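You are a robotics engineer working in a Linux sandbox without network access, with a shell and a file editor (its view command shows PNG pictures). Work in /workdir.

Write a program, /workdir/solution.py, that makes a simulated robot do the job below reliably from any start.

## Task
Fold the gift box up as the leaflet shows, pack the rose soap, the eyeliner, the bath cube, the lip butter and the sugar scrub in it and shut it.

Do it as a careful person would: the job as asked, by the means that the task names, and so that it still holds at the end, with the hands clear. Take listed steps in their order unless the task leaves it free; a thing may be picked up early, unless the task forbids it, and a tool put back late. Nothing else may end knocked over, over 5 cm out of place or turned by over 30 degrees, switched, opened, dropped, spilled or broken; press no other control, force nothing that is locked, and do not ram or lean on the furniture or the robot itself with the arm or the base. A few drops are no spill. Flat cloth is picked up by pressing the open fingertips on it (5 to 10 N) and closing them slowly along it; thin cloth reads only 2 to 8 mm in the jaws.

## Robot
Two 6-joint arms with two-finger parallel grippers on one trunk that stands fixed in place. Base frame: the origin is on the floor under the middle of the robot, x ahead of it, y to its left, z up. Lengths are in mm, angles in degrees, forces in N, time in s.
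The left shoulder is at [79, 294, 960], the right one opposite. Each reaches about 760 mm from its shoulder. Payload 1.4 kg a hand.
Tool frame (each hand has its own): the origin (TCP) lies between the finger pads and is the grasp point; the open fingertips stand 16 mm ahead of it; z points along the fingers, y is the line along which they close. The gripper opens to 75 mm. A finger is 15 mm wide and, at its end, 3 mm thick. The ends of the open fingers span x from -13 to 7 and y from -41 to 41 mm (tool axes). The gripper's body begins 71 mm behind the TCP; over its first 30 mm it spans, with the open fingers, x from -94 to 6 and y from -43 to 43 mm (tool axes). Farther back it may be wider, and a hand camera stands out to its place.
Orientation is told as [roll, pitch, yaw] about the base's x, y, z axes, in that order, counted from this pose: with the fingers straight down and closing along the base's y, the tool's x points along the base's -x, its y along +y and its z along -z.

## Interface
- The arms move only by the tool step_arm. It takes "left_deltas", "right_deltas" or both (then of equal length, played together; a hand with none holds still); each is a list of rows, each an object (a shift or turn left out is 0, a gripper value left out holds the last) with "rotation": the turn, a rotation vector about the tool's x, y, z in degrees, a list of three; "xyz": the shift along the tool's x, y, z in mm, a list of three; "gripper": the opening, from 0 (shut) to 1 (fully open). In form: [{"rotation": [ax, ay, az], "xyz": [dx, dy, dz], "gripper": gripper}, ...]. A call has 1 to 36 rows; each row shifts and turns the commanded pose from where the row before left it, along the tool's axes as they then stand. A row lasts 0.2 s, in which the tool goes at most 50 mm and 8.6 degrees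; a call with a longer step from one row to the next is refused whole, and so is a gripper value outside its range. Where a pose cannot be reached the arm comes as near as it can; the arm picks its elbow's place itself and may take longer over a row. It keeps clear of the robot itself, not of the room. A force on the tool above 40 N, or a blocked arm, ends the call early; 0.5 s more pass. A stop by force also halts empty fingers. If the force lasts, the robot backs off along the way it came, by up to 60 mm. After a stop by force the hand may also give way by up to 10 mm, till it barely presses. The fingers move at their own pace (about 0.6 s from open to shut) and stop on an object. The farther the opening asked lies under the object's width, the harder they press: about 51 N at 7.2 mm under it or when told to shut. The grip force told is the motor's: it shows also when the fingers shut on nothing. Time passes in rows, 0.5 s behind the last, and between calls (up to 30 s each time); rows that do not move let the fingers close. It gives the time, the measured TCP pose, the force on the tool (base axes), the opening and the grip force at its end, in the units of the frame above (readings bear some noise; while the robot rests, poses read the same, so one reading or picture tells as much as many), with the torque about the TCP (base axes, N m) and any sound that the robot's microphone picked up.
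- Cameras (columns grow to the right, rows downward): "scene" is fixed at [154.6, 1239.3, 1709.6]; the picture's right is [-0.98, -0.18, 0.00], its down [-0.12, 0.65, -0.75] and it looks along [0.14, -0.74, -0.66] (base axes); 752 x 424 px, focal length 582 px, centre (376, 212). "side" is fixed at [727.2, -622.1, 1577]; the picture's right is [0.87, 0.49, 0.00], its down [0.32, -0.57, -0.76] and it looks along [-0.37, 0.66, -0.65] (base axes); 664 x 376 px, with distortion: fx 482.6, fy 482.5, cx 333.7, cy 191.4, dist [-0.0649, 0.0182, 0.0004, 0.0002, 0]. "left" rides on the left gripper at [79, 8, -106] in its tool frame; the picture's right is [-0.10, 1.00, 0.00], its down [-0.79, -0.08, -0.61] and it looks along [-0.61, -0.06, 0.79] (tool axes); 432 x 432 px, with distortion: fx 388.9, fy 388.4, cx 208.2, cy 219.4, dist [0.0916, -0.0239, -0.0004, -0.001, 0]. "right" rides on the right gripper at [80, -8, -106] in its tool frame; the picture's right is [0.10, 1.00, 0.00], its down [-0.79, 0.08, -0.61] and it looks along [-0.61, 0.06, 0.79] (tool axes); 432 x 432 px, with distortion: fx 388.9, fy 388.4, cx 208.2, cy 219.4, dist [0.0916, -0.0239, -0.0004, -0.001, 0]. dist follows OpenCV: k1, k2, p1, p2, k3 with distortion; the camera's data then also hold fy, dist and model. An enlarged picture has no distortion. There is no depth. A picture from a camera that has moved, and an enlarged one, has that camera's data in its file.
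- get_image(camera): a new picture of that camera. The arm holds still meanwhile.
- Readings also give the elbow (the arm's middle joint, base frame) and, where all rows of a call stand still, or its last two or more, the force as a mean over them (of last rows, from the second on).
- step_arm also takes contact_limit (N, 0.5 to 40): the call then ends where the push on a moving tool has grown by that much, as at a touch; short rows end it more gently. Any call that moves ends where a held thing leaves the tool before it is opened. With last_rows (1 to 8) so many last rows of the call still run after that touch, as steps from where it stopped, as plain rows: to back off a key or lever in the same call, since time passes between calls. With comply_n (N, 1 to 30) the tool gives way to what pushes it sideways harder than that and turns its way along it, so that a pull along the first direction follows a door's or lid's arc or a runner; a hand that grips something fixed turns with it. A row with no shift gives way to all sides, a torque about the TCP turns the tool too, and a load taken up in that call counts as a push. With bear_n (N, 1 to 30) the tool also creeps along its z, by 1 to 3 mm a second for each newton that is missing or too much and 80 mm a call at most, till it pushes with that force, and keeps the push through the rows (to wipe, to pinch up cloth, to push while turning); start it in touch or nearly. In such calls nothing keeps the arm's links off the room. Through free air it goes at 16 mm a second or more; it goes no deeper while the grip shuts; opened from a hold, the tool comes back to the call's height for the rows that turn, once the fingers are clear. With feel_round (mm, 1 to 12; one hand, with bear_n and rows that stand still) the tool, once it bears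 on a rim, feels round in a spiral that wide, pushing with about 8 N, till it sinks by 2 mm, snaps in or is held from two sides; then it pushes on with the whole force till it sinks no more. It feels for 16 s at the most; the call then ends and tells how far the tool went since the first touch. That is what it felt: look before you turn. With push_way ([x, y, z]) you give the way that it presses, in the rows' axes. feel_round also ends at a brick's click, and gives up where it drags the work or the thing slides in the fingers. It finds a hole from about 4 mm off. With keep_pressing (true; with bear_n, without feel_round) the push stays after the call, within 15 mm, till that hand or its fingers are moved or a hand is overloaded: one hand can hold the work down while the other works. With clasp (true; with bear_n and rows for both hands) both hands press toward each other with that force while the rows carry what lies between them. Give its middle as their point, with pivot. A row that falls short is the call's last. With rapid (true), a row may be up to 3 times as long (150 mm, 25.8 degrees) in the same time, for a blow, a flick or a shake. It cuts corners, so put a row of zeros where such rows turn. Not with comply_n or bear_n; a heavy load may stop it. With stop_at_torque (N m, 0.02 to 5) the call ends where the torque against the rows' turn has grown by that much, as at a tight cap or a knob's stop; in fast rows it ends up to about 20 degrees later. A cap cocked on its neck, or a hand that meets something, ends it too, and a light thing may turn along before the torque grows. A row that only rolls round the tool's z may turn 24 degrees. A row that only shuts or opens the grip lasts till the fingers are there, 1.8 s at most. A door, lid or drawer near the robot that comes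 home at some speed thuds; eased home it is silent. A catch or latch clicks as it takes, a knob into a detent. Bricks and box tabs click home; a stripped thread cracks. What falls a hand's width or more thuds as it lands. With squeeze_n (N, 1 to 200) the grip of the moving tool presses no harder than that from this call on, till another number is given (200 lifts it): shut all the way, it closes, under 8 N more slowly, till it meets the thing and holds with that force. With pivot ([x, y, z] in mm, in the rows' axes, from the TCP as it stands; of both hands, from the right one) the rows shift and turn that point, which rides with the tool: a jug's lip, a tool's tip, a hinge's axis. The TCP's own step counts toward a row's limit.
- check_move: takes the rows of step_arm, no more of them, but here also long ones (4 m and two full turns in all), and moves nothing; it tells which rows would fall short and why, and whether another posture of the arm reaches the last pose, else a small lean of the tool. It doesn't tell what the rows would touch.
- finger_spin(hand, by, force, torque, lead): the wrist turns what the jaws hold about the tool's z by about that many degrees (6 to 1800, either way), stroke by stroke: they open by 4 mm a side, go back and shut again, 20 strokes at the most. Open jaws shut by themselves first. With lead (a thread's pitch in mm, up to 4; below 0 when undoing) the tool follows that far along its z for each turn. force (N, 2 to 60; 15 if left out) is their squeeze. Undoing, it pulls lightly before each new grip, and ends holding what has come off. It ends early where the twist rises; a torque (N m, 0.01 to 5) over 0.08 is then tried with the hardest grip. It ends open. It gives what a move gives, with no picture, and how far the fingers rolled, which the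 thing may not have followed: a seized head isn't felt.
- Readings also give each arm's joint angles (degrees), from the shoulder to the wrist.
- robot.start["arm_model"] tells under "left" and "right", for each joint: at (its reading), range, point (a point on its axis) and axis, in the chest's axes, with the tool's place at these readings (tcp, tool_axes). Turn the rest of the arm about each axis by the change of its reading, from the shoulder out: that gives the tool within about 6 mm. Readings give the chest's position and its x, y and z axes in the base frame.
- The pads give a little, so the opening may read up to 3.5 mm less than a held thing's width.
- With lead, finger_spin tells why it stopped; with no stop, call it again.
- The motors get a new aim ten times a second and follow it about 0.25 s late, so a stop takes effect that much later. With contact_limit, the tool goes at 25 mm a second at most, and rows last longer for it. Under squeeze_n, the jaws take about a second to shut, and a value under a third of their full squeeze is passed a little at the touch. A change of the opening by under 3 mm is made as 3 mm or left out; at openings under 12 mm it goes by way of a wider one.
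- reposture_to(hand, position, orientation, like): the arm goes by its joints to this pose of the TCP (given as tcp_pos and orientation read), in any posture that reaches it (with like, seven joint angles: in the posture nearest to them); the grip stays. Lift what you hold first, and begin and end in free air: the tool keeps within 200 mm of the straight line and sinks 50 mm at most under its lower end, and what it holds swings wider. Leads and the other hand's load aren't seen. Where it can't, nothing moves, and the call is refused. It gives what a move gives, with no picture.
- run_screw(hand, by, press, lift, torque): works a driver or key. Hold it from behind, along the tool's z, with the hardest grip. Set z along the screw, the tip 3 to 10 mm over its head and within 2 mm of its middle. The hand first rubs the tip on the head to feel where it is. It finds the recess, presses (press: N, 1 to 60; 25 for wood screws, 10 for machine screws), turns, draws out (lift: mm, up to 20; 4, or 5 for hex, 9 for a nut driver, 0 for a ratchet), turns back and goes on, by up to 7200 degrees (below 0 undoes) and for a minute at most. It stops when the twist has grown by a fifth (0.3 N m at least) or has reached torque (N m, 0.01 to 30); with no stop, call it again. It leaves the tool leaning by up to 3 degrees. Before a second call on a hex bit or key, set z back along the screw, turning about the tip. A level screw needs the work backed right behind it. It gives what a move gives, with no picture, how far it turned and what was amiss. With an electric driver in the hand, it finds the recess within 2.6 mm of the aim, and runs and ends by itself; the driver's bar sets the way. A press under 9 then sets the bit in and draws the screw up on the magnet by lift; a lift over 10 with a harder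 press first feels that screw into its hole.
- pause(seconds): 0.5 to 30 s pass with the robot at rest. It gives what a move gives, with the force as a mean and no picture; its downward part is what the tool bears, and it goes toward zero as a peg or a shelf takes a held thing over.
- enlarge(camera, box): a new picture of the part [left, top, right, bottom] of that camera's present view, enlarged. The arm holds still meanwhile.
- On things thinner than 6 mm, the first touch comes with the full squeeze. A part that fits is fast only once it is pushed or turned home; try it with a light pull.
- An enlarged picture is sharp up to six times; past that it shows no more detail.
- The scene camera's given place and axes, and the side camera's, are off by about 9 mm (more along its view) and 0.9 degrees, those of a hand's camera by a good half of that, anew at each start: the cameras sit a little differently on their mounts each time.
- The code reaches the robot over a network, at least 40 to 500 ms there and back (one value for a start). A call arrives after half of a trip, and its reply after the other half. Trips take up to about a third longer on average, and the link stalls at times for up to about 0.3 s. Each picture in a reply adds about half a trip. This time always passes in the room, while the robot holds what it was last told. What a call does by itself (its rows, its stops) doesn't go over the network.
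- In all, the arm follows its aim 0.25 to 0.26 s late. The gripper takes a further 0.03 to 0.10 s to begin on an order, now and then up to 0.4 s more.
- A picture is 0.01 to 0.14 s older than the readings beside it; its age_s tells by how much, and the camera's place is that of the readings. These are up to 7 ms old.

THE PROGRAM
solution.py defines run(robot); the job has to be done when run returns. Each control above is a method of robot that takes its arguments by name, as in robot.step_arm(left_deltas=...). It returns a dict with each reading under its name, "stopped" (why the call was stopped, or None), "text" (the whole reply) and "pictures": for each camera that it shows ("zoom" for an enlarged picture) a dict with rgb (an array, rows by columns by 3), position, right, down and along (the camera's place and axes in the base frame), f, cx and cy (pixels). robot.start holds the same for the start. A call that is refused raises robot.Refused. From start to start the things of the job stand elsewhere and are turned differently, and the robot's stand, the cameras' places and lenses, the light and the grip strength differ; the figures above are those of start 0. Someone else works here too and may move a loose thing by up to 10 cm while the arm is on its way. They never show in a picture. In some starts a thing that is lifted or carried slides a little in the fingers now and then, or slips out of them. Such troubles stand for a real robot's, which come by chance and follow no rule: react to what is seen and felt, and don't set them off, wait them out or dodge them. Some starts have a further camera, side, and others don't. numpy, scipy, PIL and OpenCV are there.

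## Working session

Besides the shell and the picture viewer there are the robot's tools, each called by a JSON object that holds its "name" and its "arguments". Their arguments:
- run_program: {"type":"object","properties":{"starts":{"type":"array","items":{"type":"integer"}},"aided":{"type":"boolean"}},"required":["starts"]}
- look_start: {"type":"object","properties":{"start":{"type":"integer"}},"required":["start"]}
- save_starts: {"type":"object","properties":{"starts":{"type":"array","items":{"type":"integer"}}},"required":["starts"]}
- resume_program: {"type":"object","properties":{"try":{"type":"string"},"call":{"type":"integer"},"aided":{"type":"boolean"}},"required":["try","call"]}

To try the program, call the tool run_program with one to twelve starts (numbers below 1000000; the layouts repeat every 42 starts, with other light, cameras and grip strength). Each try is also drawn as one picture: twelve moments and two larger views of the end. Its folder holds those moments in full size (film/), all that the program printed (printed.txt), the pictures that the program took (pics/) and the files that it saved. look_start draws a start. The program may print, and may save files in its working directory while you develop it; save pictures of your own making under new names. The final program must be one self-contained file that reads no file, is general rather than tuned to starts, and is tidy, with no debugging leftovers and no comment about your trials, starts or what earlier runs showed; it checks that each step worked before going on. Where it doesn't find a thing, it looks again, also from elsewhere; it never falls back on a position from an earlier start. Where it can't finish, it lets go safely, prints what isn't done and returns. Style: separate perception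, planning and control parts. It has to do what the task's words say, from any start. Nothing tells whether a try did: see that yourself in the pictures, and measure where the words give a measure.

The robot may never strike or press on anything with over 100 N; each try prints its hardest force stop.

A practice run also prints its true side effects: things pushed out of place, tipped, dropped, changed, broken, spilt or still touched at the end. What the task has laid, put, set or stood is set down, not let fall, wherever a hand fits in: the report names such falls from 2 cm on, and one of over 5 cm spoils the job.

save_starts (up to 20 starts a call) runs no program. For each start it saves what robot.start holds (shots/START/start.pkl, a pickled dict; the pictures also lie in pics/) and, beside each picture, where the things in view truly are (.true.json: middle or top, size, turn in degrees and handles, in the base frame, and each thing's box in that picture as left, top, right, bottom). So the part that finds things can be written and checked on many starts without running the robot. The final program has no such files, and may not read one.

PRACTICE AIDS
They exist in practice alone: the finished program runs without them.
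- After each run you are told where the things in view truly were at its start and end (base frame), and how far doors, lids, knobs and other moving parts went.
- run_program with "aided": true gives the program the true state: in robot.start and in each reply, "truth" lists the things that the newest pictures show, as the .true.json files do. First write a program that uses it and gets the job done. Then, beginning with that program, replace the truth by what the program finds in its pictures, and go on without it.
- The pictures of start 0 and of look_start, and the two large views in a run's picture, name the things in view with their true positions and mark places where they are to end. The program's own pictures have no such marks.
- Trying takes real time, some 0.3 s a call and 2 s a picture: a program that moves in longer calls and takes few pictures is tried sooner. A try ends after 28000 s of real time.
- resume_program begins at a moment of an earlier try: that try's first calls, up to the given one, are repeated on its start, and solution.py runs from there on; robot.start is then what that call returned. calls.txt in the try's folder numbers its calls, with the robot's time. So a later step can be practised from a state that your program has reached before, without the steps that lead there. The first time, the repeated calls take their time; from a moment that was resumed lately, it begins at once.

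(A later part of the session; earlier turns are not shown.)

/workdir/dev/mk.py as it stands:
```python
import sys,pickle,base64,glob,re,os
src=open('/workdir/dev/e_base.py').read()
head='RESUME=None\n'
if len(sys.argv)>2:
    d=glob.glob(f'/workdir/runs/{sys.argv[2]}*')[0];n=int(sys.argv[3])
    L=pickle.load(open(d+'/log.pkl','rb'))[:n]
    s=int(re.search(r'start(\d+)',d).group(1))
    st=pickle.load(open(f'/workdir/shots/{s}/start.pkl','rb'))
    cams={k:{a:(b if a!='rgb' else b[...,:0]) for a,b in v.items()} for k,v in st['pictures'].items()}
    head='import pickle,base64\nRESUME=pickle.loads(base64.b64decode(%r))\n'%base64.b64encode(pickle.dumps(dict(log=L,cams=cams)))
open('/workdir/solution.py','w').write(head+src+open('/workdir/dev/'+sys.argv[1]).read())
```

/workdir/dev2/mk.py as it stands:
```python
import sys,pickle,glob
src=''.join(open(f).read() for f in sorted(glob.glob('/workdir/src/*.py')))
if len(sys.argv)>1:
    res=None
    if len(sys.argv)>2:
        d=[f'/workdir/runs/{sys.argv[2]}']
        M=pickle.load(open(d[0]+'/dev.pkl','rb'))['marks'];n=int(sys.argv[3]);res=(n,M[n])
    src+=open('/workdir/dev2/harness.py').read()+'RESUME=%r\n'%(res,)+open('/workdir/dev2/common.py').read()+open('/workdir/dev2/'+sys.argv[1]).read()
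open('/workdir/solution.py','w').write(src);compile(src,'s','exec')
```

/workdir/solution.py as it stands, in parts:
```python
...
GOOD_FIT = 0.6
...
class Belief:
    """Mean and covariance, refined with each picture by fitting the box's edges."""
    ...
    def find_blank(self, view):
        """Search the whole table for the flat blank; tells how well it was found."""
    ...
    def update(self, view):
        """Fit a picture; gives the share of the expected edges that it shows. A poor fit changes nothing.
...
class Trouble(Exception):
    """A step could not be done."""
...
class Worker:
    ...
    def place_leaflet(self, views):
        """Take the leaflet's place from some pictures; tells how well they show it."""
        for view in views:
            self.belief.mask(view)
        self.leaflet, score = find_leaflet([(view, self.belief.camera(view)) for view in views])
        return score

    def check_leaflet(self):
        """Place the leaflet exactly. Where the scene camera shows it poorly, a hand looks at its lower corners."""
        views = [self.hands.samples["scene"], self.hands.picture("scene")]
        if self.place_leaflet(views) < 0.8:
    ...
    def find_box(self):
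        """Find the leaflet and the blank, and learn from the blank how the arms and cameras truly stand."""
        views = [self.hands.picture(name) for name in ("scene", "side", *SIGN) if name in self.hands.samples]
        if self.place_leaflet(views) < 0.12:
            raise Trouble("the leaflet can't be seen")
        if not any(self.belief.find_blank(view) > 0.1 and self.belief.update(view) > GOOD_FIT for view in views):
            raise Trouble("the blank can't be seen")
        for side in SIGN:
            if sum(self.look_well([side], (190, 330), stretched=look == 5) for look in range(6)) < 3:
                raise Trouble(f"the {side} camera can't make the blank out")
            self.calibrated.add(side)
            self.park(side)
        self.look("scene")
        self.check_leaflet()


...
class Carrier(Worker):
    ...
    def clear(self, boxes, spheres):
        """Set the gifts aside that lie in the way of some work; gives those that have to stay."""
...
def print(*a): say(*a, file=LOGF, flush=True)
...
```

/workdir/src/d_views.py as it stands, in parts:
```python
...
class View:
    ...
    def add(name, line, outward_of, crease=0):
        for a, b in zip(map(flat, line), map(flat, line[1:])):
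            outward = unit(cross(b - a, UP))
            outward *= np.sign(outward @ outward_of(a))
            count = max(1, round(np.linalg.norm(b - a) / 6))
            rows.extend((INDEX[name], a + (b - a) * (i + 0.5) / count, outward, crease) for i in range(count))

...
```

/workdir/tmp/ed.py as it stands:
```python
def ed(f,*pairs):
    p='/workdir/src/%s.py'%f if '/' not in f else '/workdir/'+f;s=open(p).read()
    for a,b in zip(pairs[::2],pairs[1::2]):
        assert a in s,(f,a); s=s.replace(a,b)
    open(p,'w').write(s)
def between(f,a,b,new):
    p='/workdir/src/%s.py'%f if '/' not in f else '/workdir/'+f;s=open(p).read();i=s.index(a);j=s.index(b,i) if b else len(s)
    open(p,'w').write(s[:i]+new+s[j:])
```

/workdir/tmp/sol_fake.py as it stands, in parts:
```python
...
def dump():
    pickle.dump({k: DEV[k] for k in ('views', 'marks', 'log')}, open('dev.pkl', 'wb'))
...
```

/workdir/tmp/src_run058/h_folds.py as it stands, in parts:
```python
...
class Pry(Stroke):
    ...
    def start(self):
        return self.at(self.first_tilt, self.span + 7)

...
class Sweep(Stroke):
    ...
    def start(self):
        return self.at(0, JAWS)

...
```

```bash
cd /workdir && python3 - <<'EOF'
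import sys;sys.path.insert(0,'tmp')
from ed import *
ed('m_job','''        if not any(self.belief.find_blank(view) > 0.1 and self.belief.update(view) > GOOD_FIT for view in views):
            raise Trouble("the blank can't be seen")
''','''        for view in views:
            self.belief = self.hands.belief = Belief()
            self.calibrated.clear()
            if self.belief.find_blank(view) > 0.1 and self.belief.update(view) > GOOD_FIT + 0.1:
                break
        else:
            raise Trouble("the blank can't be seen")
''')
EOF
python3 dev2/mk.py; python3 -m pyflakes solution.py 2>&1 | head; awk 'length>130{print FILENAME":"FNR":"length": "$0}' src/*.py; python3 - <<'EOF'
import ast,re,collections
s=open('/workdir/solution.py').read();t=ast.parse(s)
names=[n.name for n in ast.walk(t) if isinstance(n,(ast.FunctionDef,ast.ClassDef))]+[x.id for n in t.body if isinstance(n,ast.Assign) for tt in n.targets for x in ast.walk(tt) if isinstance(x,ast.Name)]
for n in set(names):
    if len(re.findall(r'\b%s\b'%n,s))<2: print('unused',n)
for f in ast.walk(t):
    if isinstance(f,ast.FunctionDef):
        st={x.id for x in ast.walk(f) if isinstance(x,ast.Name) and isinstance(x.ctx,ast.Store)}|{a.arg for a in f.args.args};ld={x.id for x in ast.walk(f) if isinstance(x,ast.Name) and isinstance(x.ctx,ast.Load)}
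        if st-ld-{'_','self','cls'}: print(f.name,st-ld-{'_','self','cls'})
print(collections.Counter(min(len(l)//10*10,150) for l in s.split('\n') if len(l)>110))
EOF
```

```text
python3.13: No module named pyflakes
src/c_box.py:155:133:         return np.vstack([self.origins[INDEX[name]] + PANELS[name].outline @ self.rotations[INDEX[name], :, :2].T for name in names])
src/e_belief.py:110:138:             noise = np.hypot(max(radius / 5, 0.6), np.linalg.norm(gradients, axis=1) * np.where(edges.cut, 0.55 - 0.3 * edges.shade, 0.9))
src/e_belief.py:219:135:             scores = whole - np.minimum(sum(((column - box[name]) / self.spread(name))**2 for name, column in zip(names, angles.T)), 5)
src/f_things.py:51:141:     changes = np.array([sample_image(image, camera.project(rim - inset * outward)) for rim in (top, outline)]) - sample_image(image, outside)
src/f_things.py:83:131:         for inset, reach, step, sweep, turning in ((4, 0.45 * gift.size[0], 4, 90, 10), (2.5, 6, 2, 12, 4), (1.8, 2.1, 0.7, 4, 1)):
src/g_paths.py:134:135:         """Postures that lead an arm to a goal through free space, or None. Near its ends it may be as close to a thing as they are."""
src/g_paths.py:181:138:     nets = [grid((450, -60, TABLE_Z + 10), (250, 300, 0), (step, 1.2 * step, 1)) + flat(random.uniform(-20, 20, 2)) for step in (125, 50)]
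src/h_folds.py:69:131:         return Step(Pose.placing(contact, anchor, hand_axes(self.outward, tilt, self.lean, self.flip)), width, -load * UP, contact)
src/h_folds.py:84:144:         return [self.at(self.top + 4, self.start.opening, self.load), self.start.pressing(-self.load * UP), self.at(self.top, JAWS), self.hover]
src/i_pairs.py:58:133:             pairs += itertools.product(feasible(world.alone(OTHER[side]), [hold for hold in holds if hold.side != side], 200), found)
src/i_pairs.py:122:134:         (85, 36, 56, 36, 5, 52), (85, 38, 75, 37, 0, 52), (86, 42, 92, 38, 0, 46), (88, 46, 106, 39, 0, 36), (89, 52, 116, 41, 0, 24),
src/j_lid.py:64:141:         steps += [fingertip_at(b.on("back", u, 86.5 + 36, -CARD / 2), axes, b.rotations[INDEX["back"], :, 2], b["back"] / 18) for b in walls]
src/j_lid.py:69:137:         moves.append(Move(side, hover, steps, ("back", "lid", "tuck"), 0.8 * (60 - slant) + 0.1 * abs(u) + 0.3 * abs(lean), boxes, peak))
src/j_lid.py:240:135:             way[:, axis] = np.interp(np.linspace(0, legs.sum(), count), (0, legs[0], legs.sum()), (start[axis], via[axis], goal[axis]))
src/j_lid.py:321:143:             steps = [Step(Pose(box.on(name, sign * 104, v), hand_axes(sign * box.axes[:, 0], box[name] - 90, lean, flip)), 0) for box in boxes]
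src/j_lid.py:335:140:         moves.append(Move(side, Step(poses[0], JAWS).shifted(UP * HOVER), steps, lying, 0.2 * np.hypot(u, v - 60) + 0.4 * abs(lean), boxes))
src/j_lid.py:398:132:     shortfalls = np.maximum([70 - later, 45 - gaps, 35 - room, reach - 520, 290 - places[:, 0], world.table.beyond(places) + 10], 0)
src/j_lid.py:427:132:                               ((gift, places, TABLE_Z) for gift in gifts if gift.level == TABLE_Z for places in halts(world, gift)))
src/m_job.py:256:132:             if np.abs(gift.place - before).max() < 10 + 6 * attempt and (plan := best_carry(self.world, [(0, grip)], goals, level)):
src/m_job.py:473:131:                 self.bend(*self.arrange(plan_lift, "lift the lid"), {"back": (20, 8), "lid": (4, 8), "tuck": (box["tuck"] - 3, 4)})
unused on_level
unused __getitem__
Counter({110: 116, 120: 74, 130: 22, 140: 5})
```

```bash
cd /workdir && rm -rf tmp/src_pre && cp -r src tmp/src_pre && python3 - <<'EOF'
import sys;sys.path.insert(0,'tmp')
from ed import *
between('a_geometry','    def on_level','    def hull','')
EOF
grep -n "\.rays(" src/*.py; cat > tmp/wrapl.py <<'EOF'
import tokenize,io,glob,ast,sys
W=120
def wrap_once(src,skip):
    lines=src.split('\n');toks=list(tokenize.generate_tokens(io.StringIO(src).readline))
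    stack=[];cands={};prev=None;fs=0
    for t in toks:
        if t.type==tokenize.FSTRING_END: fs-=1
        if stack and prev and prev.end[0]==t.start[0] and not fs and t.start[1]>prev.end[1]:
            p={'for':0,'if':0.3,'else':1.2,'and':0.5,'or':0.4,'+':1.2,'-':1.3,'*':1.8,'/':1.9,'@':2,'<':1.5,'>':1.5}.get(t.string)
            if prev.string==',' and not stack[-1][2]: p=0.6
            elif prev.string==',' or prev.type==tokenize.OP and prev.string not in ')]}' or prev.string in('in','else','if'): p=None
            if p is not None: cands.setdefault(t.start[0],[]).append((t.start[1],stack[-1][1],len(stack),p))
        if t.type==tokenize.FSTRING_START: fs+=1
        if stack and t.string=='for': stack[-1][2]=True
        if stack and t.string=='in': stack[-1][2]=False
        if t.type==tokenize.OP and not fs:
            if t.string in '([{': stack.append([t.end[0],t.end[1],False])
            elif t.string in ')]}': stack.pop()
        prev=t
    for i,l in enumerate(lines,1):
        if len(l)>W and l not in skip:
            ok=[(2*d+p+max(c,ind+len(l)-c)/60,c,ind) for c,ind,d,p in cands.get(i,[]) if c-1<=W and ind+len(l)-c<=W and ind<64]
            if not ok: skip.add(l);continue
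            _,c,ind=min(ok);lines[i-1:i]=[l[:c].rstrip(),' '*ind+l[c:]];return '\n'.join(lines)
for f in sorted(glob.glob('/workdir/src/*.py')):
    s0=s=open(f).read();skip=set()
    while (n:=wrap_once(s,skip)): s=n
    assert ast.dump(ast.parse(s))==ast.dump(ast.parse(s0));open(f,'w').write(s)
    for l in skip: print(f[13:-3],l)
EOF
python3 tmp/wrapl.py; diff -r tmp/src_pre src | grep '^>' | cut -c3- | awk 'NR%2==0' | sed 's/^ *//' | cut -c1-45 | paste - - - 
```

```text
c_box     """The part of the table's top that is known to be there: between the things on it, as it stands about square to the robot."""
d_views         """The edges that lie in the picture, their pixels and normals there, and how far they move there for each mm."""
d_views     """The place where an outline scores best, and its score. The best places of a coarse grid are followed through finer ones."""
d_views     """Places where a camera should see a face of the card end: against the room, at a cut face, or against a darker face.
e_belief # The angles that are tried for a crease. The low back wall shows little by itself, so it is tried together with the lid.
g_paths         """Postures that lead an arm to a goal through free space, or None. Near its ends it may be as close to a thing as they are."""
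h_folds             return self.inside * cosd(tilt) + self.length * cosd(angle - tilt) + 1.5 * sind(angle - tilt) - 3 * sind(tilt)
i_pairs     An inner wall that is bent already wouldn't carry the flap up, so then the jaws come open and the outer finger helps.
i_pairs # Angles of the front wall, its top and the inner wall; how far out the finger bears on that; tilt and opening of the hand.
i_pairs     At first the fingertips lead and push low and far out, or else the side wall would tip in and jam the ear on the card
j_lid     """The box with the tuck's end on the back of the hooked finger, or just before it, at a depth behind the finger's end."""
j_lid     """The place for the box at which some work is best done, if it is worth moving for, and the plan for that work there.
j_lid     """The best of some holds and the way on which it takes its gift to one of some places (x, y, yaw, cost), or None."""
j_lid     """How far the right hand has to lean to reach the farthest bed; it costs more if gifts have to be passed to the left one."""
j_lid     """Which of some gifts to carry next, where, and at what level: to its bed, or to where it can be gripped for that."""
j_lid     """The box with the lid swung up from the table: first the back wall rises, then the lid bends. At 180 it is level."""
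m_job             if np.abs(gift.place - before).max() < 10 + 6 * attempt and (plan := best_carry(self.world, [(0, grip)], goals, level)):
m_job         """Where to look for a gift, and from how far: where the scene camera shows it, where it last lay, then all around."""
m_job         """Fold the four ears in. The inner wall's edge is eased off the table first, as there is no room for that later."""
m_job         frame = None if name in SIGN else self.belief.camera(self.hands.samples[name]).frame(self.box.corners(), max(border, 25))
m_job         """Find a gift with a hand's camera. What shows off the point looked at is looked at once more, from another side."""
m_job         """Lift the lid off the table by its tuck, then push the back wall upright. An ear that stands out would jam it."""
hand_pose(self.side, posture).at(contact))	for axis in np.eye(3)])	for name in names])
for s, h in ((-1, 0), (1, 0), (1, 1), (-1, 1)	put(LEAFLET, leaflet), [gift.middle for gift 	(3, 3))
pose.axes @ self.mount.axes), model.twists(po	"lid"): np.array([(back, lid) for back, lid i	inset: card_scores(view, camera, points, inse
np.linalg.norm(gradients, axis=1) * np.where(	+ slopes.T @ slopes @ (self.covariance[np.ix_	0) + edge_support(view, camera, box, np.isin(
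for row in angles])	for name, column in zip(names, angles.T)), 5)	for rim in (top, outline)]) - sample_image(im
(2.5, 6, 2, 12, 4), (1.8, 2.1, 0.7, 4, 1)):	*[(1 - share) * getattr(self, name) + share *	centres[..., 2] - TABLE_Z - (28 if free else 
axis=-1) - RADII[HAND, None] - RADII[UPPER_AR	for posture, step in zip(postures, steps)])	trunk.min() - 10, 2 * joint_room(aims).min() 
for step in (125, 50)]	(122.2 * _sign, 237), (0, -25, 25), 150)	width, -load * UP, contact)
+ [replace(self.hover, opening=JAWS)])	self.start.pressing(-self.load * UP), self.at	for tilt in (0, 4, 8, 13, *np.linspace(18, se
0.8)))	[hold for hold in holds if hold.side != side]	holding), (move_cost, move, moving) in sorted
(89, 13, 38, 30, 10, 26), (87, 28, 42, 33, 8,	(88, 46, 106, 39, 0, 36), (89, 52, 116, 41, 0	for angles in ((0, 0, 20), ROLL[-1][:3]))
56.0])  # v and height; the ridge is the fron	for angle in angles]	np.linspace((steep, 130), (steep, 50), 6)[1:]
b.rotations[INDEX["back"], :, 2], b["back"] /	0.8 * (60 - slant) + 0.1 * abs(u) + 0.3 * abs	for angle in np.linspace(swing(box) - 8, swin
for _, slant, drawn, _ in rows]	for hold in holds_on(box, "right", spots, 20)	"lip butter": (-30, -11), "sugar scrub": (29,
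- min(room, 10)) + abs(grip.skew) + 2 * abs(g	(start[axis], via[axis], goal[axis]))	box.distances(centres).min() - 4) < radius:
np.r_[place[:2], grip.place[2] + turned]))	hand_axes(sign * box.axes[:, 0], box[name] - 	0.05 * abs(v - 20) + 0.3 * abs(lean), boxes))
for box in boxes]	lying, 0.2 * np.hypot(u, v - 60) + 0.4 * abs(	for box in boxes for height in (2, 20)]
(240, 300, 0 if gift.round else gift.period /	beyond_leaflet(tops, world.leaflet).min(1) - 	290 - places[:, 0], world.table.beyond(places
and len(grips(world.without(other), gift)) > 	if np.linalg.norm(place[:2] - gift.place[:2])	for places in halts(world, gift)))
JOINT_LOW, JOINT_HIGH)	**{side + "_deltas": rows[side][first:first +	{side: self.width(side) for side in SIGN})
{side: self.hands.posture(side) for side in S	for point in (place if score > FAINT_SIGHT el	and self.spot(gift, hands.picture(side))):
for centres in world.spheres(move.side, move.	squeeze_n=7) and hands.insist({side: stroke.s	opening=JAWS).shifted(UP * ((JAWS - here.open
squeeze_n=200)	{"back": (20, 8), "lid": (4, 8), "tuck": (box	{"back": (42, 8), "lid": (box["lid"] + 4, 10)
("fold the sides up", folder.fold_sides),		
```

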